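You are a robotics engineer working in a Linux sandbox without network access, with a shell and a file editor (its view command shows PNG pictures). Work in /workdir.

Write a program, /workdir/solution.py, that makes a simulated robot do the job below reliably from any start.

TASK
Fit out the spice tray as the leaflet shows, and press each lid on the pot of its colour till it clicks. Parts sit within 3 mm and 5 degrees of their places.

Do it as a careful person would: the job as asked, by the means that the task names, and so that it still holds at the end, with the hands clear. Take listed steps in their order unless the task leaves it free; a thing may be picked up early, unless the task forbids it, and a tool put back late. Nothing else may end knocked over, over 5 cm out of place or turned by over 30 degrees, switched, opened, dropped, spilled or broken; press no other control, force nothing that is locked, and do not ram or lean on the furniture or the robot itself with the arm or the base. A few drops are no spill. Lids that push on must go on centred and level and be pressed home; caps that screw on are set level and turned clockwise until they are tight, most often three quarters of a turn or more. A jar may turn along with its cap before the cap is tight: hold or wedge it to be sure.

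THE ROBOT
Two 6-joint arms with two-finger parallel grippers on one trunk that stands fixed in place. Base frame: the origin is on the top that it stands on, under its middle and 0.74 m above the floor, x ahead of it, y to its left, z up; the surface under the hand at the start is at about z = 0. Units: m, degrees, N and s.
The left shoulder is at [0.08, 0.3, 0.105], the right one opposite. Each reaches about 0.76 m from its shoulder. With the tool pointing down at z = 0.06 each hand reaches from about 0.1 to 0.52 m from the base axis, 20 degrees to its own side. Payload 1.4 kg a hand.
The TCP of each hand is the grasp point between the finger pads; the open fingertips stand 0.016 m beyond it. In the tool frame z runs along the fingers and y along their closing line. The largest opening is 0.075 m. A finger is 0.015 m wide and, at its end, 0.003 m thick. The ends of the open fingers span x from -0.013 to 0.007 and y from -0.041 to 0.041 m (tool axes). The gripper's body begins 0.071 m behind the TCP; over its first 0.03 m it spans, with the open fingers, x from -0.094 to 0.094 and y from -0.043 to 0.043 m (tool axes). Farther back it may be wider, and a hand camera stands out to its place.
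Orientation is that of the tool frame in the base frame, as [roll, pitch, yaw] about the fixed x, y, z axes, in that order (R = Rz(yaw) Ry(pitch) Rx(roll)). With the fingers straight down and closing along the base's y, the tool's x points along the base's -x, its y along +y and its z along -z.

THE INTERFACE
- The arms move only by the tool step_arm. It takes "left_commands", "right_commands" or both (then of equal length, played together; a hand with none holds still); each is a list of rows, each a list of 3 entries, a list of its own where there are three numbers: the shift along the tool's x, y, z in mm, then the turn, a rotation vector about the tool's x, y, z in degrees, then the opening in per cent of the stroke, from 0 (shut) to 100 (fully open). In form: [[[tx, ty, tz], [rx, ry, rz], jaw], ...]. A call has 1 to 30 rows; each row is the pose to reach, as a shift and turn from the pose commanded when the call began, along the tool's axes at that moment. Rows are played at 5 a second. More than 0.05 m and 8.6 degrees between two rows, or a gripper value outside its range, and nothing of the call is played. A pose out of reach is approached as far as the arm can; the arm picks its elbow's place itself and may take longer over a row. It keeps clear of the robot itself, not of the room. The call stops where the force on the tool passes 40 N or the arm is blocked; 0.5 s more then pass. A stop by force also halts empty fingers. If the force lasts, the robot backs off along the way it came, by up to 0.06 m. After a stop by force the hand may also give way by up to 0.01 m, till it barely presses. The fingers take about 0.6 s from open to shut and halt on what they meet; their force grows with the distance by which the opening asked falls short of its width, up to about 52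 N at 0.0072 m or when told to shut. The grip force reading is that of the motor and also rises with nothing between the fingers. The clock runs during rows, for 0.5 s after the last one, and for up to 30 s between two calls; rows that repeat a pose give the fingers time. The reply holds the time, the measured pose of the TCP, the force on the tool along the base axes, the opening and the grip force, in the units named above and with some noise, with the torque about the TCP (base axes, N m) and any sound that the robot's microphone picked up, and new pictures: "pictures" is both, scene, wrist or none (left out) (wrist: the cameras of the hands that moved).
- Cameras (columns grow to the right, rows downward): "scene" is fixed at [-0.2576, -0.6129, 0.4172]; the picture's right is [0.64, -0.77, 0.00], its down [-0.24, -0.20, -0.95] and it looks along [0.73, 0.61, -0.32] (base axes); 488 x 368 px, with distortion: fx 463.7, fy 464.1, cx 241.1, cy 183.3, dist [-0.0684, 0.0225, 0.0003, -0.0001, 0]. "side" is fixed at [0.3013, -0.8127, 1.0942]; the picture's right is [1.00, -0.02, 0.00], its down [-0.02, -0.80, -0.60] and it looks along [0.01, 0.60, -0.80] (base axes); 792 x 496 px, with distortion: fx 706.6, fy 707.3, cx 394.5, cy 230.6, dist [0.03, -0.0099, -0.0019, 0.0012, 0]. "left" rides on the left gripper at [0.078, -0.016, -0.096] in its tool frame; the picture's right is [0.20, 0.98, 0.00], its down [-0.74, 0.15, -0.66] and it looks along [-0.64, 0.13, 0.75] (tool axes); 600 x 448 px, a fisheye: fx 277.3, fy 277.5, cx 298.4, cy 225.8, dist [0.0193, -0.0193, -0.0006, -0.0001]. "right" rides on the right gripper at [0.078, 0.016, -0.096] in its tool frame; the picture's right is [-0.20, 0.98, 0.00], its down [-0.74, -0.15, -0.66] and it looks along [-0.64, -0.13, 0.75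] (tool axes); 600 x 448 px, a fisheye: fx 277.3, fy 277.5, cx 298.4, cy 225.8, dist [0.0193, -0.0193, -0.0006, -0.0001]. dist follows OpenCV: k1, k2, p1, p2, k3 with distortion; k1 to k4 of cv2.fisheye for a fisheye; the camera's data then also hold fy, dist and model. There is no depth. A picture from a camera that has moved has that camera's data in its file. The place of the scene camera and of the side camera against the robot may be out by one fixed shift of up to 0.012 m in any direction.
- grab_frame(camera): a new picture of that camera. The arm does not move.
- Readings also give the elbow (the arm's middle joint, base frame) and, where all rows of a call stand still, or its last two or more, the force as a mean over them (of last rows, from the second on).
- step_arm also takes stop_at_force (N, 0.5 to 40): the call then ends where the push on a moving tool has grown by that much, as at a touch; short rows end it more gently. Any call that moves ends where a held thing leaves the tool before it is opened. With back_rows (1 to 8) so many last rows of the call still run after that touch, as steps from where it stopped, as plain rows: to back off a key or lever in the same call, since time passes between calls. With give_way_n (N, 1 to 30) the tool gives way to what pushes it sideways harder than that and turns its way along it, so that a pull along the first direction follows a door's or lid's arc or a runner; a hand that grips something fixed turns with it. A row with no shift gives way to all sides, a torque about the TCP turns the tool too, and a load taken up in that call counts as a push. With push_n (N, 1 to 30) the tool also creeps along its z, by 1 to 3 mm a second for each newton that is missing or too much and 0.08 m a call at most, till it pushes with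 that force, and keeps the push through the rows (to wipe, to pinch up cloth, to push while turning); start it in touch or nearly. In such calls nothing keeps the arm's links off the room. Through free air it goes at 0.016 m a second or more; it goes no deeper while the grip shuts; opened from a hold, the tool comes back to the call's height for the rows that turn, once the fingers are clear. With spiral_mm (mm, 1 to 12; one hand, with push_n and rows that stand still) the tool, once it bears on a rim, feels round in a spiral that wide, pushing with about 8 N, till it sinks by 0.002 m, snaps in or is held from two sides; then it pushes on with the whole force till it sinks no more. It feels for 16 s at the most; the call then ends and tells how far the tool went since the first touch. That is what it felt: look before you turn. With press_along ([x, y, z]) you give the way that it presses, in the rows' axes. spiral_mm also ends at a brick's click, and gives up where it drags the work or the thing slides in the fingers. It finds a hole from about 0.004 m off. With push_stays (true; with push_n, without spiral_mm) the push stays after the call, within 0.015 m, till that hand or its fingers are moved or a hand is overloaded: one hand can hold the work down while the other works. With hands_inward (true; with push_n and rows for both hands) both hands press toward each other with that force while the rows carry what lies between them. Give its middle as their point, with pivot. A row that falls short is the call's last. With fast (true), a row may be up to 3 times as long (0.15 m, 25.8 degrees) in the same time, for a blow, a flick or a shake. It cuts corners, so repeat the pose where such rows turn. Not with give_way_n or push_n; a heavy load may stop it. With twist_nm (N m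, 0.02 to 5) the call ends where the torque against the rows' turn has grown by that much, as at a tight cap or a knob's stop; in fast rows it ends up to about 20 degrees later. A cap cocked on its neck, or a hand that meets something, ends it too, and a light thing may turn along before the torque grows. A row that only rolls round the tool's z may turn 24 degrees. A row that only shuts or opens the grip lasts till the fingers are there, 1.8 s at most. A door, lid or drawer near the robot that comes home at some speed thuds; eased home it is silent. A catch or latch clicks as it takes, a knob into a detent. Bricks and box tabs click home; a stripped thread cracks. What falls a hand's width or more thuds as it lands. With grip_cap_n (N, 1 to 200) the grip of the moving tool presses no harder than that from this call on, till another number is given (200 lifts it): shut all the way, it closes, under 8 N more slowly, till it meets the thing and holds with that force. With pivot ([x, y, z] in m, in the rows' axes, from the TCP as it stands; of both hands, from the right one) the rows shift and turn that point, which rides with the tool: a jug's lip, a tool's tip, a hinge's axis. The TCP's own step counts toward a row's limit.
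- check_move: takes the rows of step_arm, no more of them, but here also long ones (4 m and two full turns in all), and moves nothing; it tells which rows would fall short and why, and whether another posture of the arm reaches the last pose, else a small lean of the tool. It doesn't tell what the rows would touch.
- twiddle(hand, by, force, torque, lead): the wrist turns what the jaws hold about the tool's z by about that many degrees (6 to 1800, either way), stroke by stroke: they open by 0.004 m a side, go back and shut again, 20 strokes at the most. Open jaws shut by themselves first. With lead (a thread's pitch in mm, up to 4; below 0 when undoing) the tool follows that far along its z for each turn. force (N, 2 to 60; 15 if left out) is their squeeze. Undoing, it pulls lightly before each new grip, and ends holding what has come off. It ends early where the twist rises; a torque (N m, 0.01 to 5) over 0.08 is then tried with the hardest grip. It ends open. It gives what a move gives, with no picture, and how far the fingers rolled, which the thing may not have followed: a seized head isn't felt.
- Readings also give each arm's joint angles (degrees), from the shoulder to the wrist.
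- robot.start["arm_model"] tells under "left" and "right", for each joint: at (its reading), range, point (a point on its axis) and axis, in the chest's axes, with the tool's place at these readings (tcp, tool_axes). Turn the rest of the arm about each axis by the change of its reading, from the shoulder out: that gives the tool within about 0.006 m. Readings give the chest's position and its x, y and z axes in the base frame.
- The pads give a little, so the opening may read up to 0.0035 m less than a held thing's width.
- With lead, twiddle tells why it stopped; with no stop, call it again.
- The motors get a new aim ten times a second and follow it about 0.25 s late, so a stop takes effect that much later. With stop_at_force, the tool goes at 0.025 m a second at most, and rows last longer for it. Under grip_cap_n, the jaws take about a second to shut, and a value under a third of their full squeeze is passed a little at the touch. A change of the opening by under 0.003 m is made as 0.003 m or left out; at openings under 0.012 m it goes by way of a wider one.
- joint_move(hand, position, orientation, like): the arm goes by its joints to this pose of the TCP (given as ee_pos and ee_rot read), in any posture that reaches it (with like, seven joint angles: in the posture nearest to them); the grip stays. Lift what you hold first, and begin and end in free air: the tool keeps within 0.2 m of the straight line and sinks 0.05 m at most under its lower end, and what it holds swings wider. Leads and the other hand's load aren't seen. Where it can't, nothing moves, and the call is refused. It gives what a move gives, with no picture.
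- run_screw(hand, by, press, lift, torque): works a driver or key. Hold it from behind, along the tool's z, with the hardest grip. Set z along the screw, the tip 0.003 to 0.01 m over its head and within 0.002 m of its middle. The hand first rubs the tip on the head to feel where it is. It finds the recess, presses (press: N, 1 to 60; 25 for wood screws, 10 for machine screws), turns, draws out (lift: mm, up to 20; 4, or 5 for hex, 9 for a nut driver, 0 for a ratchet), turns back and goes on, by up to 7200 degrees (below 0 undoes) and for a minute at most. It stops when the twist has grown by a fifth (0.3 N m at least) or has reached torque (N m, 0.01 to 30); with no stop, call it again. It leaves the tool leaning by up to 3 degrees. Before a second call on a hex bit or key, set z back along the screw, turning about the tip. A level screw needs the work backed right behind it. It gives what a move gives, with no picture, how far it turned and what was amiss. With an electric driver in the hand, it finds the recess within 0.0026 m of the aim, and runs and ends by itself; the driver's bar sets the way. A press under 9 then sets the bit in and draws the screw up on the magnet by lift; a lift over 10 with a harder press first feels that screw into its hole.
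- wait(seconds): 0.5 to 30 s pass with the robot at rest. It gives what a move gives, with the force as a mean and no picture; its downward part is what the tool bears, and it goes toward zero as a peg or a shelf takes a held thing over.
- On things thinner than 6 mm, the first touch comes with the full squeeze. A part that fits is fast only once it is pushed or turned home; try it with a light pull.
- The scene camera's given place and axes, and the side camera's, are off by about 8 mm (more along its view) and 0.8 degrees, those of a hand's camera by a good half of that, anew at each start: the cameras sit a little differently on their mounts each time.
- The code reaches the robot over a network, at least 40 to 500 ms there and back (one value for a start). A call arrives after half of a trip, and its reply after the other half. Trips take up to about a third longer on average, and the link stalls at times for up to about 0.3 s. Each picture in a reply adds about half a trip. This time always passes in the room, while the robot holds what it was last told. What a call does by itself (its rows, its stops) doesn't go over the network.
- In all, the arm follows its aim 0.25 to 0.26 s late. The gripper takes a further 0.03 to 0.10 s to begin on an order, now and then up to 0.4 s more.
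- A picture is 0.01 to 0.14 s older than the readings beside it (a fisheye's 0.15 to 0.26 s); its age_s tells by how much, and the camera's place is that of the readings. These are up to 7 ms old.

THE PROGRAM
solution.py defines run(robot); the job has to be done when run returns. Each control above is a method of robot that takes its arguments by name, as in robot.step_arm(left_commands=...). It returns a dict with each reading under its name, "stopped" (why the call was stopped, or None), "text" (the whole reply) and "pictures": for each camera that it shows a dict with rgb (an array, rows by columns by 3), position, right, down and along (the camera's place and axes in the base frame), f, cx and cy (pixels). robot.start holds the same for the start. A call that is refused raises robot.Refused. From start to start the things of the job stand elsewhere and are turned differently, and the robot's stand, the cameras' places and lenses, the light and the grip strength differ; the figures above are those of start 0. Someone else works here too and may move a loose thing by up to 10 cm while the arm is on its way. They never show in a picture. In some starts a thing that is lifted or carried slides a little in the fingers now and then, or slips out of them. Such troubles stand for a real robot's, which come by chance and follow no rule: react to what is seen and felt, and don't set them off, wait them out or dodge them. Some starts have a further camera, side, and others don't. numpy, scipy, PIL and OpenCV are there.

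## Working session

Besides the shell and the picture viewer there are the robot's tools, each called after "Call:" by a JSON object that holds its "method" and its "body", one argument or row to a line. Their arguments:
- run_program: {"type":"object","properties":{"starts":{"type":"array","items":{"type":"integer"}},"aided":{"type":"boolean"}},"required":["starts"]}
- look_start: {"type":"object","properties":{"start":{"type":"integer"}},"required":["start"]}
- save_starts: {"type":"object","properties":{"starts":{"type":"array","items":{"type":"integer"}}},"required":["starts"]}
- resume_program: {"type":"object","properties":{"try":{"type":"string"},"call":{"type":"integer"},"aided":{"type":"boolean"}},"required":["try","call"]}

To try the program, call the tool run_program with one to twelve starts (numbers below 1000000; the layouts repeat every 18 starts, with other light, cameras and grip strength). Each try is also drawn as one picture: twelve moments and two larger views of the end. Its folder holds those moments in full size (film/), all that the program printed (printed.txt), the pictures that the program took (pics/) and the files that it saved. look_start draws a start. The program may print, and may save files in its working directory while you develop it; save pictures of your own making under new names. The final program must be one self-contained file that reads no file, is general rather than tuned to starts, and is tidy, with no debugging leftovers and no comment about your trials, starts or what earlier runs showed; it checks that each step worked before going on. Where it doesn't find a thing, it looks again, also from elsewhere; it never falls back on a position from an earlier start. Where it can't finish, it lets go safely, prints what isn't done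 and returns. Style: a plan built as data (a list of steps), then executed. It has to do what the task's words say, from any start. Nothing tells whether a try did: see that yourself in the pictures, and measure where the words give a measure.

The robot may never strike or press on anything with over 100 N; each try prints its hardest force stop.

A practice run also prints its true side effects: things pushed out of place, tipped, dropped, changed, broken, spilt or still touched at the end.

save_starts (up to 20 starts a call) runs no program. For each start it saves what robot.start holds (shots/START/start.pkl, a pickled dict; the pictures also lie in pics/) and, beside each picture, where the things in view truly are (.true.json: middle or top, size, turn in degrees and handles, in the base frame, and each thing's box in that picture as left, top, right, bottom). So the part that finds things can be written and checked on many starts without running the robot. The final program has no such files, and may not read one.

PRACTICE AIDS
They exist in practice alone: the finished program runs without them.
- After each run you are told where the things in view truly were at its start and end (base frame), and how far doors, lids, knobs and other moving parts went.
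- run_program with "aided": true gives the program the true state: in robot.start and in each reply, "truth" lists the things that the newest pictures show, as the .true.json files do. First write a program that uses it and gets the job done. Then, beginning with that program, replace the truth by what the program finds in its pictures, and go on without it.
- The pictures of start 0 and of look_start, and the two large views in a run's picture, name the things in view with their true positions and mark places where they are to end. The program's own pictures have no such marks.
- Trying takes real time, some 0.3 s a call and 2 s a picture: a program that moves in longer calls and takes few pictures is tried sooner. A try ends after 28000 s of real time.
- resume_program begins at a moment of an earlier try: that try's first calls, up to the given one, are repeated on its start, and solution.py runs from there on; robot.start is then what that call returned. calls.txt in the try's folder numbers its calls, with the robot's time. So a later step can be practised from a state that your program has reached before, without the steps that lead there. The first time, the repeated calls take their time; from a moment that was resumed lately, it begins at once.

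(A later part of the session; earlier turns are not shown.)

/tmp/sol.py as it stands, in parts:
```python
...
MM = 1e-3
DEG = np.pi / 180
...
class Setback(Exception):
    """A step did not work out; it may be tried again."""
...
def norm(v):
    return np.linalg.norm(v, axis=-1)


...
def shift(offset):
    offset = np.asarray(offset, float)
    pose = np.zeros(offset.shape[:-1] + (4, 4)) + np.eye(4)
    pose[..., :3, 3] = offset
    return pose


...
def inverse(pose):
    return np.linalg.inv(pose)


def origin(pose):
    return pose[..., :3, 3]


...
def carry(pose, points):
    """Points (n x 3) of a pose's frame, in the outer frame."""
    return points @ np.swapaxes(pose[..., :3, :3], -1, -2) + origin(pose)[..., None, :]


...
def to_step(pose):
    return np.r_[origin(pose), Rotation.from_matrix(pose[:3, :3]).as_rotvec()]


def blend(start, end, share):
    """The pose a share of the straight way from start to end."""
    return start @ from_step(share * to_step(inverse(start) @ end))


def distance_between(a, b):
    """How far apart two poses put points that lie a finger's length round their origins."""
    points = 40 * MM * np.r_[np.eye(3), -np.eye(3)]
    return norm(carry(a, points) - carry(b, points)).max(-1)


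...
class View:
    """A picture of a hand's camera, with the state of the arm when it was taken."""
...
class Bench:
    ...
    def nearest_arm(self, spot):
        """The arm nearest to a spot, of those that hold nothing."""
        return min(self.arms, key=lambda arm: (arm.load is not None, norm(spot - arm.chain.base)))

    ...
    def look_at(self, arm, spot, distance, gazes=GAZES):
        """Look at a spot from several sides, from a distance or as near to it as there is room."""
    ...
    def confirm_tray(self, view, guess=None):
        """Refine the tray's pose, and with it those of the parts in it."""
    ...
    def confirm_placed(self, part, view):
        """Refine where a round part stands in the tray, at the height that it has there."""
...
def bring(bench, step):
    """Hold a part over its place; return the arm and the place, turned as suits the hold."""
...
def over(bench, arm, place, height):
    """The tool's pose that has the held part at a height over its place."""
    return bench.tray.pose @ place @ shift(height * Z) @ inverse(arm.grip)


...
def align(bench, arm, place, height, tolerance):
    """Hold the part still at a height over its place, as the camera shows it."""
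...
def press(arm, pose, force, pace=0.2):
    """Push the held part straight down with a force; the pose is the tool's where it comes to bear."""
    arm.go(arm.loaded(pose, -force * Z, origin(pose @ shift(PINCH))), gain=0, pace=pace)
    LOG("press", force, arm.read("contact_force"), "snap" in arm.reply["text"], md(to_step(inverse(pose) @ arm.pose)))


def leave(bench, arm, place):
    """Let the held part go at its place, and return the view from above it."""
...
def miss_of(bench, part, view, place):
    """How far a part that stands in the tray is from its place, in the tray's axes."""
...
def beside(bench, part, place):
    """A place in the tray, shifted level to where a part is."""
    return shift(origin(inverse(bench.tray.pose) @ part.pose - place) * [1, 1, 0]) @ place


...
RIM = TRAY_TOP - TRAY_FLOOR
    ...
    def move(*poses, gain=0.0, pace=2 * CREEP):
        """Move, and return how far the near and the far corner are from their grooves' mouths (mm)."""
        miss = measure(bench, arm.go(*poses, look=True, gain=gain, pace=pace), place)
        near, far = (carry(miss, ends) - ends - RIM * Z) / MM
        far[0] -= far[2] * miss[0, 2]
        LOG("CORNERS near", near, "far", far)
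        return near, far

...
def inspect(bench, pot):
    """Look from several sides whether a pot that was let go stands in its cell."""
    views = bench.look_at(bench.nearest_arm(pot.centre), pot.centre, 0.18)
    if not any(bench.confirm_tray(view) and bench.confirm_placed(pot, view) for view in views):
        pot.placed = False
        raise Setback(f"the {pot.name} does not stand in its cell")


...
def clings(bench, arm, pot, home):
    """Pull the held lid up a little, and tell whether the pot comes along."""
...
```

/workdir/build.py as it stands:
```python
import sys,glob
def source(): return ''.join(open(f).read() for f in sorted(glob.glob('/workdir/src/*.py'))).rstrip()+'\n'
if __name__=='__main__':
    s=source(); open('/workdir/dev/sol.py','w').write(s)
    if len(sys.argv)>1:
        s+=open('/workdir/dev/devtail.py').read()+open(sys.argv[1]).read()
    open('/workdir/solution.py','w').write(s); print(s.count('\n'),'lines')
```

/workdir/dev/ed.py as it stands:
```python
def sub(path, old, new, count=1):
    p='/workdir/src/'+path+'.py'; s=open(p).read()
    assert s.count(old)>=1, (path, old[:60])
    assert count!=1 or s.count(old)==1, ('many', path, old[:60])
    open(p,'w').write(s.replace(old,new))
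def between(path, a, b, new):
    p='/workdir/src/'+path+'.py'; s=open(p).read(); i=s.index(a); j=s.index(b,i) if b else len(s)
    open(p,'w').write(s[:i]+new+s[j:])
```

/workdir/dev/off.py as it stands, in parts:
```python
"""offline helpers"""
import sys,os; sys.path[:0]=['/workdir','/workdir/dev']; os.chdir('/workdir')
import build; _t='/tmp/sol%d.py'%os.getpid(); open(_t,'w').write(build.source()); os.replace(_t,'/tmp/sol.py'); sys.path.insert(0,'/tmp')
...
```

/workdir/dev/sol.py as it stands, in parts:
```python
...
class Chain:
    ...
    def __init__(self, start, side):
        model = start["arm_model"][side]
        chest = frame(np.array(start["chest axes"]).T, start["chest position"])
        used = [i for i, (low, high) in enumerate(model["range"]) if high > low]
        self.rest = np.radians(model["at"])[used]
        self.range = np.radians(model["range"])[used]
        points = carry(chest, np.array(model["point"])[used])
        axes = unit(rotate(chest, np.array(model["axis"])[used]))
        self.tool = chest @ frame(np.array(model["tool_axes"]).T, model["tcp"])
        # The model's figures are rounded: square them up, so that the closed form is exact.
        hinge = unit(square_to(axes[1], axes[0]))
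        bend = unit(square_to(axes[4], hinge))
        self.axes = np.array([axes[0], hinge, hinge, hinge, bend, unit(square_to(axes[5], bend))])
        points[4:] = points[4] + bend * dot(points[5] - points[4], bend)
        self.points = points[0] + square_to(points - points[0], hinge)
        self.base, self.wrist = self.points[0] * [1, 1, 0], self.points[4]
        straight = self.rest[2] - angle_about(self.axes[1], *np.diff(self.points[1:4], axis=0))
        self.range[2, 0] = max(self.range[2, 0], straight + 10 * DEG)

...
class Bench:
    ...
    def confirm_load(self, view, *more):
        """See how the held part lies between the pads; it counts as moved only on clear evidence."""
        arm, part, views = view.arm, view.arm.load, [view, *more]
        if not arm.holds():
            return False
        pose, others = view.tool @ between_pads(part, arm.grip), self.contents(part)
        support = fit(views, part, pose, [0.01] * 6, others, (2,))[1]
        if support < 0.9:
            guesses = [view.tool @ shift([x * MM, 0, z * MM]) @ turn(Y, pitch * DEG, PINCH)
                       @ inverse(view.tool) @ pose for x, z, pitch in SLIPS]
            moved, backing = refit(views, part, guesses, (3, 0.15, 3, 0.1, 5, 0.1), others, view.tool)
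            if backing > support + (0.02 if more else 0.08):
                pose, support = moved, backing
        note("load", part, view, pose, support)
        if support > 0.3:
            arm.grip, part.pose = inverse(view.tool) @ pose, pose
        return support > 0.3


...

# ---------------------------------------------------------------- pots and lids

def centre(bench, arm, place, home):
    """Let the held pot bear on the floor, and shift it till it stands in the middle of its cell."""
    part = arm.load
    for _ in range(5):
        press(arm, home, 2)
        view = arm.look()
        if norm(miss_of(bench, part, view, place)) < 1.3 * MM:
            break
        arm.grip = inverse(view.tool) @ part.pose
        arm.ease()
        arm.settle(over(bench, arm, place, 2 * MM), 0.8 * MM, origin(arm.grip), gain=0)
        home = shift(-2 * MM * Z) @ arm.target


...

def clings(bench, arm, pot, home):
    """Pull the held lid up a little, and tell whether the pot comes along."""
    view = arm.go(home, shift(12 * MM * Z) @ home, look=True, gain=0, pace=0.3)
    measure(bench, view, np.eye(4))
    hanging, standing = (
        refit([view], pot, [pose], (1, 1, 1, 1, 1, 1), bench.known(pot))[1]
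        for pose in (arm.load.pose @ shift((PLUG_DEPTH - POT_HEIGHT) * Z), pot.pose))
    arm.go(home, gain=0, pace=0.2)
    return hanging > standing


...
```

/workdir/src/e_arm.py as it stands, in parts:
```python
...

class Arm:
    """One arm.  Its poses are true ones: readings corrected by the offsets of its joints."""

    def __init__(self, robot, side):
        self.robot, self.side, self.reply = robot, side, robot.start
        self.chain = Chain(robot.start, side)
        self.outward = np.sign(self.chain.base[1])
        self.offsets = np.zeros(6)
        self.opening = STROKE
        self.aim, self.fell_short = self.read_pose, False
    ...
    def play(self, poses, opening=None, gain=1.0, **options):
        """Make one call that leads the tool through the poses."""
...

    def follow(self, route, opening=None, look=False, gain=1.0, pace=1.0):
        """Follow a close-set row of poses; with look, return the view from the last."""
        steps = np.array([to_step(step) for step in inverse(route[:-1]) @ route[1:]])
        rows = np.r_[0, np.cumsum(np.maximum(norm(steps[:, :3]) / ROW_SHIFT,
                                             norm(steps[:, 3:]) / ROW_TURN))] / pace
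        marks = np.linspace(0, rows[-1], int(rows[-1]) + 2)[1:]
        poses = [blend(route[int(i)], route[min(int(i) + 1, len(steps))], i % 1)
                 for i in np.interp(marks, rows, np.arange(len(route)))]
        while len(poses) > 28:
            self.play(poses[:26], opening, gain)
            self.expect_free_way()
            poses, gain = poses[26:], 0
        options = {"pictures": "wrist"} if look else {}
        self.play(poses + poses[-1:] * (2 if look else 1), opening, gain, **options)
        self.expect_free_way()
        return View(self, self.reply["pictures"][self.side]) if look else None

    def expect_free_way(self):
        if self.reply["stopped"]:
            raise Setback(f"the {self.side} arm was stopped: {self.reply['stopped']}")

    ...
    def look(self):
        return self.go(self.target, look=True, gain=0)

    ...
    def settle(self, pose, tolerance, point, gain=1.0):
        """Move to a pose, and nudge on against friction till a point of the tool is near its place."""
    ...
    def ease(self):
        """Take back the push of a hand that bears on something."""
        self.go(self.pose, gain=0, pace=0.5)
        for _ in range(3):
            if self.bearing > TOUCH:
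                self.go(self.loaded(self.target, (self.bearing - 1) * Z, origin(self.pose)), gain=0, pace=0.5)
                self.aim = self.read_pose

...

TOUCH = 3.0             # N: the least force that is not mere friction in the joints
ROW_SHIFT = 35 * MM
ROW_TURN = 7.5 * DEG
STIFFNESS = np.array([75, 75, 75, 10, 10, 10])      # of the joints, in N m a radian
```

```bash
cd /workdir && cp -r src src_bak8 && cat > /tmp/e1.py <<'EOF'
import sys; sys.path.insert(0,'/workdir/dev')
from ed import *
sub('h_bench','''            if backing > support + (0.02 if more else 0.08):
''','''            leap = norm(carry(moved, part.corners) - carry(pose, part.corners)).max()
            if backing > support + (0.02 if more else 0.05 + leap / (60 * MM)):
''')
between('i_skills','def centre(bench','def clings(','''def inspect(bench, step):
    """Look from several sides whether a pot that was let go stands in its cell."""
    pot = step.part
    pot.pose = bench.tray.pose @ beside(bench, pot, step.place)
    views = bench.look_at(bench.nearest_arm(pot.centre), pot.centre, 0.18)
    if not any(bench.confirm_tray(view) and bench.confirm_placed(pot, view) for view in views):
        pot.placed = False
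        raise Setback(f"the {pot.name} does not stand in its cell")


def stand(bench, step):
    """Lower a pot into the middle of its cell."""
    pot = step.part
    if pot.placed:
        return inspect(bench, step)
    arm, place = bring(bench, step)
    align(bench, arm, place, RIM + 4 * MM, 1.5 * MM)
    arm.settle(over(bench, arm, place, 3 * MM), 1 * MM, origin(arm.grip), gain=0)
    if distance_between(arm.pose, over(bench, arm, place, 3 * MM)) > 10 * MM:
        raise Setback(f"the {pot.name} is caught on the rim of its cell")
    pot.placed = True
    press(arm, shift(-3 * MM * Z) @ arm.target, 2)
    miss_of(bench, pot, leave(bench, arm, place), place)


def centre(bench, arm, place, home):
    """Let the pot bear on the floor, held by its lid, and shift it till it stands in the middle of its cell."""
    lid = arm.load
    for _ in range(5):
        press(arm, home, 2)
        view = arm.look()
        if not 1.3 * MM < norm(miss_of(bench, lid, view, place)) < PLAY:
            break
        arm.grip = inverse(view.tool) @ lid.pose
        arm.ease()
        arm.settle(over(bench, arm, place, 2 * MM), 0.8 * MM, origin(arm.grip), gain=0)
        home = shift(-2 * MM * Z) @ arm.target


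''')
sub('i_skills','''# ---------------------------------------------------------------- pots and lids

''','''# ---------------------------------------------------------------- pots and lids

PLAY = 5.8 * MM         # how far from the middle of its cell a pot can stand


''')
between('e_arm','    def follow(self','    def expect_free_way','''    def follow(self, route, opening=None, look=False, gain=1.0, pace=1.0):
        """Follow a close-set row of poses; with look, return the view from the last."""
        poses = paced(route, pace)
        for _ in range(5):
            if len(poses) > 28:
                self.play(poses[:26], opening, gain)
                self.expect_free_way()
                poses, gain = paced(np.array([self.target, *poses[26:]]), pace), 0
        options = {"pictures": "wrist"} if look else {}
        self.play(poses + poses[-1:] * (2 if look else 1), opening, gain, **options)
        self.expect_free_way()
        return View(self, self.reply["pictures"][self.side]) if look else None

''')
sub('e_arm','''TOUCH = 3.0             # N: the least force that is not mere friction in the joints
ROW_SHIFT = 35 * MM
ROW_TURN = 7.5 * DEG
STIFFNESS = np.array([75, 75, 75, 10, 10, 10])      # of the joints, in N m a radian

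''','')
sub('e_arm','''class Arm:
''','''TOUCH = 3.0             # N: the least force that is not mere friction in the joints
ROW_SHIFT = 35 * MM
ROW_TURN = 7.5 * DEG
STIFFNESS = np.array([75, 75, 75, 10, 10, 10])      # of the joints, in N m a radian


def paced(route, pace):
    """Evenly spaced poses along a route, one for each row of a move."""
    steps = np.array([to_step(step) for step in inverse(route[:-1]) @ route[1:]])
    rows = np.r_[0, np.cumsum(np.maximum(norm(steps[:, :3]) / ROW_SHIFT, norm(steps[:, 3:]) / ROW_TURN))] / pace
    marks = np.linspace(0, rows[-1], int(rows[-1]) + 2)[1:]
    return [blend(route[int(i)], route[min(int(i) + 1, len(steps))], i % 1)
            for i in np.interp(marks, rows, np.arange(len(route)))]


class Arm:
''')
sub('a_geometry','straight + 10 * DEG','straight + 18 * DEG')
EOF
python /tmp/e1.py && python build.py dev/x_full.py && tail -5 src/e_arm.py && cat dev/t_plan.py | head -50 && cat dev/off.py
```

```text
2181 lines
        return np.concatenate([carry(poses, hand_points(self.side, width)),
                               carry(self.chain.link(self.chain.solve(poses), 4), motor)], -2)



from off import *
import time
PLACES={'green':(56,28),'yellow':(0,28),'red':(-56,28),'black':(56,-28),'orange':(0,-28),'blue':(-56,-28)}
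for s in map(int,sys.argv[1].split(',')):
    st=load(s); arms=[Arm(Fake(st),h) for h in ('left','right')]; T=[t for t in map(make,truth(s)) if t]
    tray=[t for t in T if t.kind=='tray'][0]; rack=[t for t in T if t.kind=='long divider'][0].centre*[1,1,0]
    if np.cos(heading(tray.pose[:3,0])+45*DEG)<0: tray.pose=tray.pose@turn(Z,np.pi)
    B=[make_board(280),make_board(200)]; B[0].pose=shift(rack+[-.078,0,0]); B[1].pose=shift(rack+[-.083,-.492,0])
    leaf=make_leaflet(); leaf.pose=shift(rack+[.092,-.23,0])@turn(Z,90*DEG)@turn(X,30*DEG)
    for t in T:
        if t.t['tilt']>5:
            b=B[t.kind=='pot']; d=t.centre-b.centre; e=np.abs(d[:2])-b.corners.max(0)[:2]; out=np.eye(3)[e.argmax()]*np.sign(d[e.argmax()])
            if t.t['tilt']>80: out=rotate(turn(Z,(t.t['yaw']+90)*DEG),X)
            t.pose=shift(t.centre)@turn(np.cross(Z,out),t.t['tilt']*DEG)@shift(-t.middle)
    fix=B+[leaf,make_post([0,0,0],600)]+[make_post(a.chain.base,140) for a in arms]
    order=[t for t in T if t.kind=='long divider']+[t for t in T if t.kind=='short divider']+[t for k in ('pot','lid') for c in COLOURS for t in T if t.kind==k and t.colour==c]
    o=[];t0=time.time()
    for i,t in enumerate(order):
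        g=tray.pose@(shift([0,0,.008]) if i==0 else shift([.056*i-.084,0,.008])@turn(Z,np.pi/2) if i<3 else shift(np.r_[PLACES[t.colour],8+37*(t.kind=='lid')]*MM))
        for k in range(3):
            close=[tray]+[x for x in T if x.placed and 'div' in x.kind]; oth=[x for x in T if x is not t and x not in close]+fix
            G=g@spins(t,36); r=best_grasp(arms,t,(G,np.zeros(len(G))),close,oth,True)
            if r and r.cost<12: o.append('%s:%s%.0f/%.0f'%(t.name[0]+t.name.split()[1][0],r.arm.side[0],np.degrees(np.arctan2(-r.hold[0,2],-r.hold[2,2])),r.cost)); break
            R=resting_goals(arms,t,close+oth); r2=best_grasp(arms,t,R,[],close+oth,False)
            if not r2: o.append(t.name+' STUCK'+(' %.0f'%r.cost if r else '')); break
            c,p=best_puts(r2.arm,t,r2.hold[None],r2.width,R,[],close+oth); p=p[0]; tl=tilt_of(p)/DEG
            o.append('[%s t%d%s %s w%d phi%.0f ->(%.2f,%.2f) %.0f c%.0f]'%(t.name,tilt_of(t.pose)/DEG+.5,' d%.0f'%r.cost if r else '',r2.arm.side[0],r2.width/MM,np.degrees(np.arctan2(-r2.hold[0,2],-r2.hold[2,2])),*origin(p)[:2],tl,r2.cost))
            t.pose=p if tl>80 else shift([*origin(p)[:2],round(t.lowest(p),3)])
        t.pose=g; t.placed=True
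    print(s,'%.0fs'%(time.time()-t0),*o)
"""offline helpers"""
import sys,os; sys.path[:0]=['/workdir','/workdir/dev']; os.chdir('/workdir')
import build; _t='/tmp/sol%d.py'%os.getpid(); open(_t,'w').write(build.source()); os.replace(_t,'/tmp/sol.py'); sys.path.insert(0,'/tmp')
from sol import *
import sol
from tools import *
np.set_printoptions(precision=2,suppress=True,linewidth=180)
class Fake:
    def __init__(s,start): s.start=start
def setup(run,cal=True):
    L=plog(run); rb=Fake(L[0][2]); arms={h:Arm(rb,h) for h in ('left','right')}
    for h,a in arms.items():
        if cal and not calibrate_camera(a,rb.start['pictures'][h]): print('finger fit failed',run,h)
    return L,arms
def view_at(L,arms,i,h=None):
    r=L[i][2]; h=h or [k for k in r['pictures'] if k in arms][0]; arms[h].reply=r; return View(arms[h],r['pictures'][h])
def all_views(L,arms): return [view_at(L,arms,i,h) for i in range(1,len(L)) for h in arms if h in (L[i][2].get('pictures') or {})]
def make(t):
    n=t['name'].split()
    if n[-1]=='tray': th=make_tray()
    elif n[-1]=='divider': th=make_divider(t['name'])
    elif n[-1]=='pot': th=make_pot(n[0])
    elif n[-1]=='lid': th=make_lid(n[0])
    else: return None
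    th.pose=shift(t['centre'])@turn(Z,t['yaw']*DEG)@shift(-th.middle); th.t=t; return th
def overlay(v,items,scale=2,box=None,g=.75):
    a=(255*(np.clip(v.image,0,255)/255)**g).astype(np.uint8); x0,y0,x1,y1=box or (0,0,600,448)
    x0=max(0,x0);y0=max(0,y0)
    a=cv2.resize(a[y0:y1,x0:x1],None,fx=scale,fy=scale,interpolation=cv2.INTER_CUBIC)
    for th,pose in items:
        p,_,_=visible_edges(v,th,pose,[])
        for u in v.project(carry(inverse(v.pose)@pose,p)):
            c=(int(round((u[0]-x0+.5)*scale-.5)),int(round((u[1]-y0+.5)*scale-.5))); cv2.circle(a,c,1 if scale>2 else 0,(0,255,255),-1)
    return a
def around(v,th,pose,r=60):
    u=v.project(origin(inverse(v.pose)@pose@shift(th.middle))); u=np.clip(u,[r,r],[600-r,448-r]).astype(int); return (u[0]-r,u[1]-r,u[0]+r,u[1]+r)
def mmdeg(s): return np.r_[s[:3]/MM,s[3:]/DEG]
RUNS=['007_start%d'%s for s in (20,21,22,23,24,26,30,31,32,33,34,35)]
_g=sol.__dict__; exec(open('/workdir/dev/devtail.py').read(),_g)
restore=_g['restore']; md=_g['md']; overlay2=_g['overlay']
def fits(run):
    f=open(glob.glob(f'/workdir/runs/{run}*/fits.pk')[0],'rb'); L=[]
    while True:
        try: L.append(pickle.load(f))
        except Exception: return L
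def thing_named(n):
    w=n.split(); return make_tray() if n=='tray' else make_divider(n) if w[-1]=='divider' else make_pot(w[0]) if w[-1]=='pot' else make_lid(w[0])
def show_fits(run,calls,scale=2,box=None,cols=2,base=0,out='pics/m.png'):
    """overlay of the logged fits at these calls"""
    L=plog(run); F=fits(run); ims=[]
    ck=sorted(glob.glob(f'/workdir/runs/{run}*/ck_*'))
    bench=_g['_U'](open(ck[0],'rb')).load()[1][0]
    for n in calls:
        fs=[f for f in F if f[0]==n]; r=L[n-base][2]; side=[k for k in r['pictures'] if k in('left','right')][0]
        arm=[a for a in bench.arms if a.side==side][0]; arm.reply=r; arm.load=None; v=View(arm,r['pictures'][side]); items=[]
        for f in fs:
            th=thing_named(f[2]); th.pose=v.pose@inverse(f[4])@f[7]
            if f[1]=='load': arm.load=th
            items.append(th)
        im=overlay2(v,[(t,t.pose,[o for o in items if o is not t]) for t in items],scale,box)
        cv2.putText(im,str(n),(5,18),0,.6,(255,255,0),2); ims.append(im)
    mosaic(ims,cols,out)
def logged(run,base,sel=None):
    """(view, thing at logged pose in view's world, what, n) of logged fits"""
    L=plog(run); ck=sorted(glob.glob(f'/workdir/runs/{run}*/ck_*')); bench=_g['_U'](open(ck[0],'rb')).load()[1][0]; last=None
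    for f in fits(run):
        if sel and not sel(f): continue
        if last!=f[0]:
            i=f[0]-base; r=L[i][2]; arm=[a for a in bench.arms if a.side==f[3]][0]; arm.reply=r if 'clock' in r and f[3]+'_ee_pos' in r else L[i-1][2]; v=View(arm,r['pictures'][f[3]]); last=f[0]
        th=thing_named(f[2]); th.pose=v.pose@inverse(f[4])@f[7]; arm.load=th if f[1]=='load' else None
        yield v,th,f[1],f[0]
_g['LOG']=lambda *a: None
def survey_views(run):
    bench,_=restore(run,'s0'); f=open(glob.glob(f'/workdir/runs/{run}*/log.pk')[0],'rb'); n0=int(glob.glob(f'/workdir/runs/{run}*/ck_s0_*')[0].split('_')[-1][:-3]); V=[]
    for i in range(n0+1):
        n,kw,r=pickle.load(f)
        for a in bench.arms:
            if i and a.side in (r.get('pictures') or {}): a.reply=r; V.append(View(a,r['pictures'][a.side]))
    return bench,V
```

Call:
{"method": "run_program", "body": {
  "starts": [57,60,61,62,63,64,65,68]
}}

```text
start 57: the program ran to its end; ended at 1179 s after 569 calls; force stops 0; side effects: none; picture: runs/033_start57/film.png
truly, at the start (base frame, m): spice tray middle [0.405, 0.084, 0.018], turned 7.0 degrees; long divider middle [0.446, 0.305, 0.032], turned -90.0 degrees; short divider middle [0.403, 0.305, 0.032], turned -90.0 degrees; short divider middle [0.489, 0.305, 0.032], turned -90.0 degrees; red spice pot middle [0.231, -0.154, 0.021], turned 117.0 degrees; yellow spice pot middle [0.493, -0.074, 0.028], turned -7.0 degrees; green spice pot middle [0.307, -0.16, 0.039], turned 81.0 degrees; blue spice pot middle [0.34, -0.272, 0.039], turned 177.0 degrees; orange spice pot middle [0.302, -0.038, 0.028], turned 104.0 degrees; black spice pot middle [0.23, -0.229, 0.021], turned -12.0 degrees; red pot lid middle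 [0.362, 0.229, 0.03], turned -94.0 degrees; yellow pot lid middle [0.251, 0.235, 0.03], turned 47.0 degrees; green pot lid middle [0.325, 0.303, 0.03], turned -76.0 degrees; blue pot lid middle [0.324, 0.394, 0.03], turned 6.0 degrees; orange pot lid middle [0.262, 0.381, 0.03], turned -90.0 degrees; black pot lid middle [0.262, 0.305, 0.03], turned -90.0 degrees
truly, at the end (base frame, m): spice tray middle [0.406, 0.084, 0.018], turned 7.0 degrees; long divider middle [0.406, 0.084, 0.022], turned 7.0 degrees; short divider middle [0.434, 0.087, 0.022], turned -83.0 degrees; short divider middle [0.379, 0.081, 0.022], turned 97.0 degrees; red spice pot middle [0.348, 0.105, 0.029], turned 150.0 degrees; yellow spice pot middle [0.4, 0.113, 0.029], turned 30.0 degrees; green spice pot middle [0.457, 0.121, 0.029], turned 114.0 degrees; blue spice pot middle [0.353, 0.047, 0.029], turned -145.0 degrees; orange spice pot middle [0.408, 0.059, 0.029], turned 34.0 degrees; black spice pot middle [0.464, 0.063, 0.029], turned 0.0 degrees; red pot lid middle [0.348, 0.105, 0.056], turned -32.0 degrees; yellow pot lid middle [0.4, 0.113, 0.056], turned 42.0 degrees; green pot lid middle [0.457, 0.121, 0.056], turned -99.0 degrees; blue pot lid middle [0.324, 0.394, 0.03], turned 6.0 degrees; orange pot lid middle [0.262, 0.381, 0.03], turned -90.0 degrees; black pot lid middle [0.145, 0.004, 0.012], turned -155.0 degrees
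setback: the black lid has not gone into its pot
setback: the black lid has not gone into its pot
setback: the black lid has not gone into its pot
setback: the black lid has not gone into its pot
setback: the black lid has not gone into its pot
setback: the black lid has not gone into its pot
setback: the black lid has not gone into its pot
setback: the left arm was stopped: stopped in row 6 (left hand): the arm was blocked; the commanded pose is now the measured one
setback: the left arm was stopped: stopped in row 8 (left hand): the arm was blocked; the commanded pose is now the measured one
not done: cap the black lid, cap the orange lid, cap the blue lid, trim the green lid, trim the yellow lid, trim the red lid, trim the black lid, trim the orange lid, trim the blue lid

start 60: the program ran to its end; ended at 799 s after 444 calls; force stops 0; side effects: none; picture: runs/033_start60/film.png
truly, at the start (base frame, m): spice tray middle [0.295, -0.042, 0.018], turned 170.0 degrees; long divider middle [0.446, 0.205, 0.032], turned -90.0 degrees; short divider middle [0.403, 0.205, 0.032], turned -90.0 degrees; short divider middle [0.489, 0.205, 0.032], turned -90.0 degrees; red spice pot middle [0.443, -0.209, 0.039], turned 35.0 degrees; yellow spice pot middle [0.492, -0.287, 0.028], turned 104.0 degrees; green spice pot middle [0.228, -0.244, 0.021], turned 110.0 degrees; blue spice pot middle [0.403, -0.457, 0.022], turned 2.0 degrees; orange spice pot middle [0.327, -0.183, 0.039], turned 110.0 degrees; black spice pot middle [0.369, -0.28, 0.039], turned -171.0 degrees; red pot lid middle [0.334, 0.182, 0.03], turned -69.0 degrees; yellow pot lid middle [0.266, 0.088, 0.03], turned -90.0 degrees; green pot lid middle [0.471, 0.07, 0.02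], turned 115.0 degrees; blue pot lid middle [0.357, 0.323, 0.03], turned 8.0 degrees; orange pot lid middle [0.261, 0.336, 0.022], turned -3.0 degrees; black pot lid middle [0.236, 0.226, 0.03], turned -72.0 degrees
truly, at the end (base frame, m): spice tray middle [0.295, -0.043, 0.018], turned 170.0 degrees; long divider middle [0.294, -0.043, 0.022], turned -10.0 degrees; short divider middle [0.322, -0.048, 0.022], turned -100.0 degrees; short divider middle [0.267, -0.038, 0.022], turned -100.0 degrees; red spice pot middle [0.245, -0.006, 0.029], turned -149.0 degrees; yellow spice pot middle [0.3, -0.016, 0.029], turned 110.0 degrees; green spice pot middle [0.355, -0.025, 0.029], turned 80.0 degrees; blue spice pot middle [0.234, -0.06, 0.029], turned 17.0 degrees; orange spice pot middle [0.289, -0.069, 0.029], turned 166.0 degrees; black spice pot middle [0.343, -0.079, 0.029], turned -114.0 degrees; red pot lid middle [0.245, -0.006, 0.056], turned -20.0 degrees; yellow pot lid middle [0.3, -0.016, 0.056], turned -94.0 degrees; green pot lid middle [0.355, -0.025, 0.056], turned -33.0 degrees; blue pot lid middle [0.234, -0.06, 0.056], turned -53.0 degrees; orange pot lid middle [0.289, -0.069, 0.056], turned -86.0 degrees; black pot lid middle [0.343, -0.079, 0.056], turned -142.0 degrees
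setback: the hand does not get to the blue pot
all steps are done

start 61: the program ran to its end; ended at 809 s after 467 calls; force stops 0; side effects: none; picture: runs/033_start61/film.png
truly, at the start (base frame, m): spice tray middle [0.33, 0.062, 0.018], turned -101.0 degrees; long divider middle [0.446, 0.305, 0.032], turned -90.0 degrees; short divider middle [0.403, 0.305, 0.032], turned -90.0 degrees; short divider middle [0.489, 0.305, 0.032], turned -90.0 degrees; red spice pot middle [0.241, -0.12, 0.028], turned -146.0 degrees; yellow spice pot middle [0.419, -0.286, 0.039], turned 11.0 degrees; green spice pot middle [0.455, -0.041, 0.028], turned -27.0 degrees; blue spice pot middle [0.286, -0.298, 0.039], turned 167.0 degrees; orange spice pot middle [0.301, -0.204, 0.039], turned 94.0 degrees; black spice pot middle [0.421, -0.128, 0.039], turned -48.0 degrees; red pot lid middle [0.469, 0.17, 0.019], turned 39.0 degrees; yellow pot lid middle [0.25, 0.208, 0.03], turned 79.0 degrees; green pot lid middle [0.322, 0.32, 0.03], turned 87.0 degrees; blue pot lid middle [0.31, 0.436, 0.021], turned -155.0 degrees; orange pot lid middle [0.216, 0.389, 0.021], turned -106.0 degrees; black pot lid middle [0.253, 0.277, 0.03], turned -25.0 degrees
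truly, at the end (base frame, m): spice tray middle [0.33, 0.061, 0.018], turned -100.0 degrees; long divider middle [0.33, 0.061, 0.022], turned -100.0 degrees; short divider middle [0.325, 0.033, 0.022], turned 170.0 degrees; short divider middle [0.335, 0.088, 0.022], turned 170.0 degrees; red spice pot middle [0.368, 0.111, 0.029], turned -126.0 degrees; yellow spice pot middle [0.357, 0.055, 0.029], turned 49.0 degrees; green spice pot middle [0.345, 0.001, 0.029], turned -81.0 degrees; blue spice pot middle [0.313, 0.119, 0.029], turned -169.0 degrees; orange spice pot middle [0.303, 0.066, 0.029], turned 108.0 degrees; black spice pot middle [0.292, 0.011, 0.029], turned -49.0 degrees; red pot lid middle [0.368, 0.111, 0.056], turned 59.0 degrees; yellow pot lid middle [0.357, 0.055, 0.056], turned 65.0 degrees; green pot lid middle [0.345, 0.001, 0.056], turned 25.0 degrees; blue pot lid middle [0.313, 0.119, 0.056], turned 106.0 degrees; orange pot lid middle [0.303, 0.066, 0.056], turned 15.0 degrees; black pot lid middle [0.292, 0.011, 0.056], turned -19.0 degrees
setback: the blue lid has not gone into its pot
setback: the blue lid has not gone into its pot
all steps are done

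start 62: the program ran to its end; ended at 1014 s after 492 calls; force stops 0; side effects: none; picture: runs/033_start62/film.png
truly, at the start (base frame, m): spice tray middle [0.357, -0.016, 0.018], turned -6.0 degrees; long divider middle [0.446, 0.205, 0.032], turned -90.0 degrees; short divider middle [0.403, 0.205, 0.032], turned -90.0 degrees; short divider middle [0.489, 0.205, 0.032], turned -90.0 degrees; red spice pot middle [0.369, -0.306, 0.039], turned -98.0 degrees; yellow spice pot middle [0.342, -0.383, 0.039], turned 5.0 degrees; green spice pot middle [0.223, -0.159, 0.022], turned 81.0 degrees; blue spice pot middle [0.256, -0.362, 0.039], turned 142.0 degrees; orange spice pot middle [0.476, -0.193, 0.039], turned 45.0 degrees; black spice pot middle [0.445, -0.319, 0.039], turned -59.0 degrees; red pot lid middle [0.316, 0.102, 0.03], turned -107.0 degrees; yellow pot lid middle [0.217, 0.124, 0.021], turned 84.0 degrees; green pot lid middle [0.296, 0.221, 0.03], turned -80.0 degrees; blue pot lid middle [0.338, 0.281, 0.03], turned -90.0 degrees; orange pot lid middle [0.262, 0.281, 0.03], turned -90.0 degrees; black pot lid middle [0.216, 0.19, 0.021], turned -105.0 degrees
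truly, at the end (base frame, m): spice tray middle [0.357, -0.017, 0.018], turned -6.0 degrees; long divider middle [0.357, -0.017, 0.022], turned -6.0 degrees; short divider middle [0.385, -0.02, 0.022], turned -96.0 degrees; short divider middle [0.329, -0.014, 0.022], turned -96.0 degrees; red spice pot middle [0.305, 0.017, 0.029], turned -86.0 degrees; yellow spice pot middle [0.359, 0.012, 0.029], turned 1.0 degrees; green spice pot middle [0.415, 0.006, 0.029], turned 110.0 degrees; blue spice pot middle [0.299, -0.038, 0.029], turned -79.0 degrees; orange spice pot middle [0.355, -0.046, 0.029], turned -10.0 degrees; black spice pot middle [0.409, -0.052, 0.029], turned -103.0 degrees; red pot lid middle [0.305, 0.017, 0.056], turned -66.0 degrees; yellow pot lid middle [0.359, 0.012, 0.056], turned 154.0 degrees; green pot lid middle [0.415, 0.006, 0.056], turned -101.0 degrees; blue pot lid middle [0.299, -0.038, 0.056], turned -152.0 degrees; orange pot lid middle [0.355, -0.046, 0.056], turned -125.0 degrees; black pot lid middle [0.409, -0.052, 0.056], turned 94.0 degrees
setback: the black lid is not in sight
setback: the black lid is not where it was
setback: the black lid is not in sight
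all steps are done

start 63: the program ran to its end; ended at 822 s after 468 calls; force stops 0; side effects: none; picture: runs/033_start63/film.png
truly, at the start (base frame, m): spice tray middle [0.373, 0.044, 0.018], turned -176.0 degrees; long divider middle [0.446, 0.305, 0.032], turned -90.0 degrees; short divider middle [0.403, 0.305, 0.032], turned -90.0 degrees; short divider middle [0.489, 0.305, 0.032], turned -90.0 degrees; red spice pot middle [0.302, -0.199, 0.039], turned -168.0 degrees; yellow spice pot middle [0.504, -0.278, 0.021], turned -10.0 degrees; green spice pot middle [0.231, -0.076, 0.021], turned 4.0 degrees; blue spice pot middle [0.31, -0.289, 0.039], turned -162.0 degrees; orange spice pot middle [0.295, -0.093, 0.039], turned -3.0 degrees; black spice pot middle [0.433, -0.207, 0.039], turned -145.0 degrees; red pot lid middle [0.341, 0.16, 0.012], turned -4.0 degrees; yellow pot lid middle [0.412, 0.165, 0.016], turned 86.0 degrees; green pot lid middle [0.349, 0.245, 0.03], turned 44.0 degrees; blue pot lid middle [0.382, 0.405, 0.03], turned -117.0 degrees; orange pot lid middle [0.284, 0.412, 0.03], turned 89.0 degrees; black pot lid middle [0.217, 0.231, 0.022], turned -106.0 degrees
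truly, at the end (base frame, m): spice tray middle [0.373, 0.044, 0.018], turned -176.0 degrees; long divider middle [0.373, 0.044, 0.022], turned -176.0 degrees; short divider middle [0.4, 0.045, 0.022], turned 94.0 degrees; short divider middle [0.345, 0.042, 0.022], turned 94.0 degrees; red spice pot middle [0.314, 0.068, 0.029], turned -158.0 degrees; yellow spice pot middle [0.371, 0.071, 0.029], turned 30.0 degrees; green spice pot middle [0.425, 0.076, 0.029], turned 4.0 degrees; blue spice pot middle [0.319, 0.014, 0.029], turned 155.0 degrees; orange spice pot middle [0.374, 0.015, 0.029], turned -82.0 degrees; black spice pot middle [0.43, 0.018, 0.029], turned -114.0 degrees; red pot lid middle [0.314, 0.068, 0.056], turned 22.0 degrees; yellow pot lid middle [0.371, 0.071, 0.056], turned 42.0 degrees; green pot lid middle [0.425, 0.076, 0.056], turned 39.0 degrees; blue pot lid middle [0.319, 0.014, 0.056], turned -179.0 degrees; orange pot lid middle [0.374, 0.015, 0.056], turned 19.0 degrees; black pot lid middle [0.43, 0.018, 0.056], turned -144.0 degrees
all steps are done

start 64: the program ran to its end; ended at 843 s after 504 calls; force stops 0; side effects: none; picture: runs/033_start64/film.png
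truly, at the start (base frame, m): spice tray middle [0.28, -0.041, 0.018], turned 3.0 degrees; long divider middle [0.446, 0.205, 0.032], turned -90.0 degrees; short divider middle [0.403, 0.205, 0.032], turned -90.0 degrees; short divider middle [0.489, 0.205, 0.032], turned -90.0 degrees; red spice pot middle [0.413, -0.235, 0.039], turned 176.0 degrees; yellow spice pot middle [0.507, -0.384, 0.021], turned 28.0 degrees; green spice pot middle [0.407, -0.301, 0.039], turned 178.0 degrees; blue spice pot middle [0.345, -0.39, 0.039], turned 165.0 degrees; orange spice pot middle [0.231, -0.169, 0.021], turned 146.0 degrees; black spice pot middle [0.234, -0.268, 0.021], turned 104.0 degrees; red pot lid middle [0.379, 0.103, 0.03], turned -101.0 degrees; yellow pot lid middle [0.29, 0.106, 0.03], turned 115.0 degrees; green pot lid middle [0.338, 0.205, 0.03], turned -90.0 degrees; blue pot lid middle [0.302, 0.283, 0.03], turned -168.0 degrees; orange pot lid middle [0.218, 0.331, 0.021], turned -104.0 degrees; black pot lid middle [0.23, 0.198, 0.03], turned 46.0 degrees
truly, at the end (base frame, m): spice tray middle [0.28, -0.038, 0.018], turned 2.0 degrees; long divider middle [0.28, -0.038, 0.022], turned 2.0 degrees; short divider middle [0.308, -0.037, 0.022], turned -88.0 degrees; short divider middle [0.252, -0.039, 0.022], turned -88.0 degrees; red spice pot middle [0.223, -0.012, 0.029], turned -114.0 degrees; yellow spice pot middle [0.279, -0.01, 0.029], turned 81.0 degrees; green spice pot middle [0.334, -0.009, 0.029], turned -101.0 degrees; blue spice pot middle [0.225, -0.067, 0.029], turned -47.0 degrees; orange spice pot middle [0.28, -0.066, 0.029], turned 71.0 degrees; black spice pot middle [0.337, -0.062, 0.029], turned 174.0 degrees; red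 pot lid middle [0.223, -0.012, 0.056], turned -129.0 degrees; yellow pot lid middle [0.279, -0.01, 0.056], turned 105.0 degrees; green pot lid middle [0.334, -0.009, 0.056], turned -125.0 degrees; blue pot lid middle [0.225, -0.067, 0.056], turned 131.0 degrees; orange pot lid middle [0.28, -0.066, 0.056], turned 121.0 degrees; black pot lid middle [0.337, -0.062, 0.056], turned 7.0 degrees
setback: the red lid is not where it was
setback: the green pot is not in the middle of its cell
all steps are done

start 65: the program ran to its end; ended at 807 s after 454 calls; force stops 0; side effects: none; picture: runs/033_start65/film.png
truly, at the start (base frame, m): spice tray middle [0.354, -0.043, 0.018], turned -87.0 degrees; long divider middle [0.446, 0.205, 0.032], turned -90.0 degrees; short divider middle [0.403, 0.205, 0.032], turned -90.0 degrees; short divider middle [0.489, 0.205, 0.032], turned -90.0 degrees; red spice pot middle [0.468, -0.142, 0.021], turned 18.0 degrees; yellow spice pot middle [0.227, -0.197, 0.021], turned -88.0 degrees; green spice pot middle [0.3, -0.258, 0.039], turned 79.0 degrees; blue spice pot middle [0.491, -0.217, 0.021], turned 153.0 degrees; orange spice pot middle [0.466, -0.331, 0.039], turned -94.0 degrees; black spice pot middle [0.295, -0.339, 0.039], turned -51.0 degrees; red pot lid middle [0.356, 0.095, 0.03], turned 18.0 degrees; yellow pot lid middle [0.29, 0.136, 0.03], turned -176.0 degrees; green pot lid middle [0.338, 0.205, 0.03], turned -90.0 degrees; blue pot lid middle [0.349, 0.337, 0.021], turned 30.0 degrees; orange pot lid middle [0.262, 0.281, 0.03], turned -90.0 degrees; black pot lid middle [0.257, 0.213, 0.03], turned 127.0 degrees
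truly, at the end (base frame, m): spice tray middle [0.354, -0.043, 0.018], turned -87.0 degrees; long divider middle [0.354, -0.043, 0.022], turned -87.0 degrees; short divider middle [0.356, -0.071, 0.022], turned 3.0 degrees; short divider middle [0.353, -0.015, 0.022], turned 3.0 degrees; red spice pot middle [0.378, 0.013, 0.029], turned 46.0 degrees; yellow spice pot middle [0.383, -0.043, 0.029], turned -53.0 degrees; green spice pot middle [0.385, -0.097, 0.029], turned 107.0 degrees; blue spice pot middle [0.323, 0.011, 0.029], turned -179.0 degrees; orange spice pot middle [0.325, -0.044, 0.029], turned 54.0 degrees; black spice pot middle [0.329, -0.1, 0.029], turned -19.0 degrees; red pot lid middle [0.378, 0.013, 0.056], turned 92.0 degrees; yellow pot lid middle [0.383, -0.043, 0.056], turned 175.0 degrees; green pot lid middle [0.385, -0.097, 0.056], turned -123.0 degrees; blue pot lid middle [0.323, 0.011, 0.056], turned -26.0 degrees; orange pot lid middle [0.325, -0.044, 0.056], turned -148.0 degrees; black pot lid middle [0.329, -0.1, 0.056], turned -146.0 degrees
setback: the green lid is not where it was
all steps are done

start 68: the program ran to its end; ended at 1108 s after 580 calls; force stops 0; side effects: none; picture: runs/033_start68/film.png
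truly, at the start (base frame, m): spice tray middle [0.348, -0.09, 0.018], turned -90.0 degrees; long divider middle [0.446, 0.155, 0.032], turned -90.0 degrees; short divider middle [0.403, 0.155, 0.032], turned -90.0 degrees; short divider middle [0.489, 0.155, 0.032], turned -90.0 degrees; red spice pot middle [0.29, -0.388, 0.039], turned -140.0 degrees; yellow spice pot middle [0.36, -0.509, 0.022], turned -179.0 degrees; green spice pot middle [0.268, -0.24, 0.039], turned 56.0 degrees; blue spice pot middle [0.457, -0.29, 0.021], turned 124.0 degrees; orange spice pot middle [0.355, -0.223, 0.039], turned 11.0 degrees; black spice pot middle [0.174, -0.32, 0.022], turned -74.0 degrees; red pot lid middle [0.316, 0.049, 0.03], turned -24.0 degrees; yellow pot lid middle [0.24, 0.05, 0.03], turned 139.0 degrees; green pot lid middle [0.338, 0.155, 0.03], turned -90.0 degrees; blue pot lid middle [0.38, 0.264, 0.03], turned 58.0 degrees; orange pot lid middle [0.216, 0.262, 0.021], turned 136.0 degrees; black pot lid middle [0.262, 0.155, 0.03], turned -90.0 degrees
truly, at the end (base frame, m): spice tray middle [0.407, -0.07, 0.018], turned -93.0 degrees; long divider middle [0.407, -0.07, 0.022], turned -93.0 degrees; short divider middle [0.406, -0.098, 0.022], turned 177.0 degrees; short divider middle [0.409, -0.042, 0.022], turned -3.0 degrees; red spice pot middle [0.437, -0.017, 0.029], turned -70.0 degrees; yellow spice pot middle [0.433, -0.072, 0.029], turned -131.0 degrees; green spice pot middle [0.431, -0.127, 0.029], turned 80.0 degrees; blue spice pot middle [0.381, -0.012, 0.029], turned 164.0 degrees; orange spice pot middle [0.38, -0.07, 0.029], turned 130.0 degrees; black spice pot middle [0.376, -0.126, 0.029], turned 25.0 degrees; red pot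 lid middle [0.437, -0.017, 0.056], turned -38.0 degrees; yellow pot lid middle [0.433, -0.072, 0.056], turned 101.0 degrees; green pot lid middle [0.431, -0.127, 0.056], turned -110.0 degrees; blue pot lid middle [0.381, -0.012, 0.056], turned 16.0 degrees; orange pot lid middle [0.38, -0.07, 0.056], turned -12.0 degrees; black pot lid middle [0.376, -0.126, 0.056], turned -130.0 degrees
setback: the tray has been moved meanwhile
all steps are done
```

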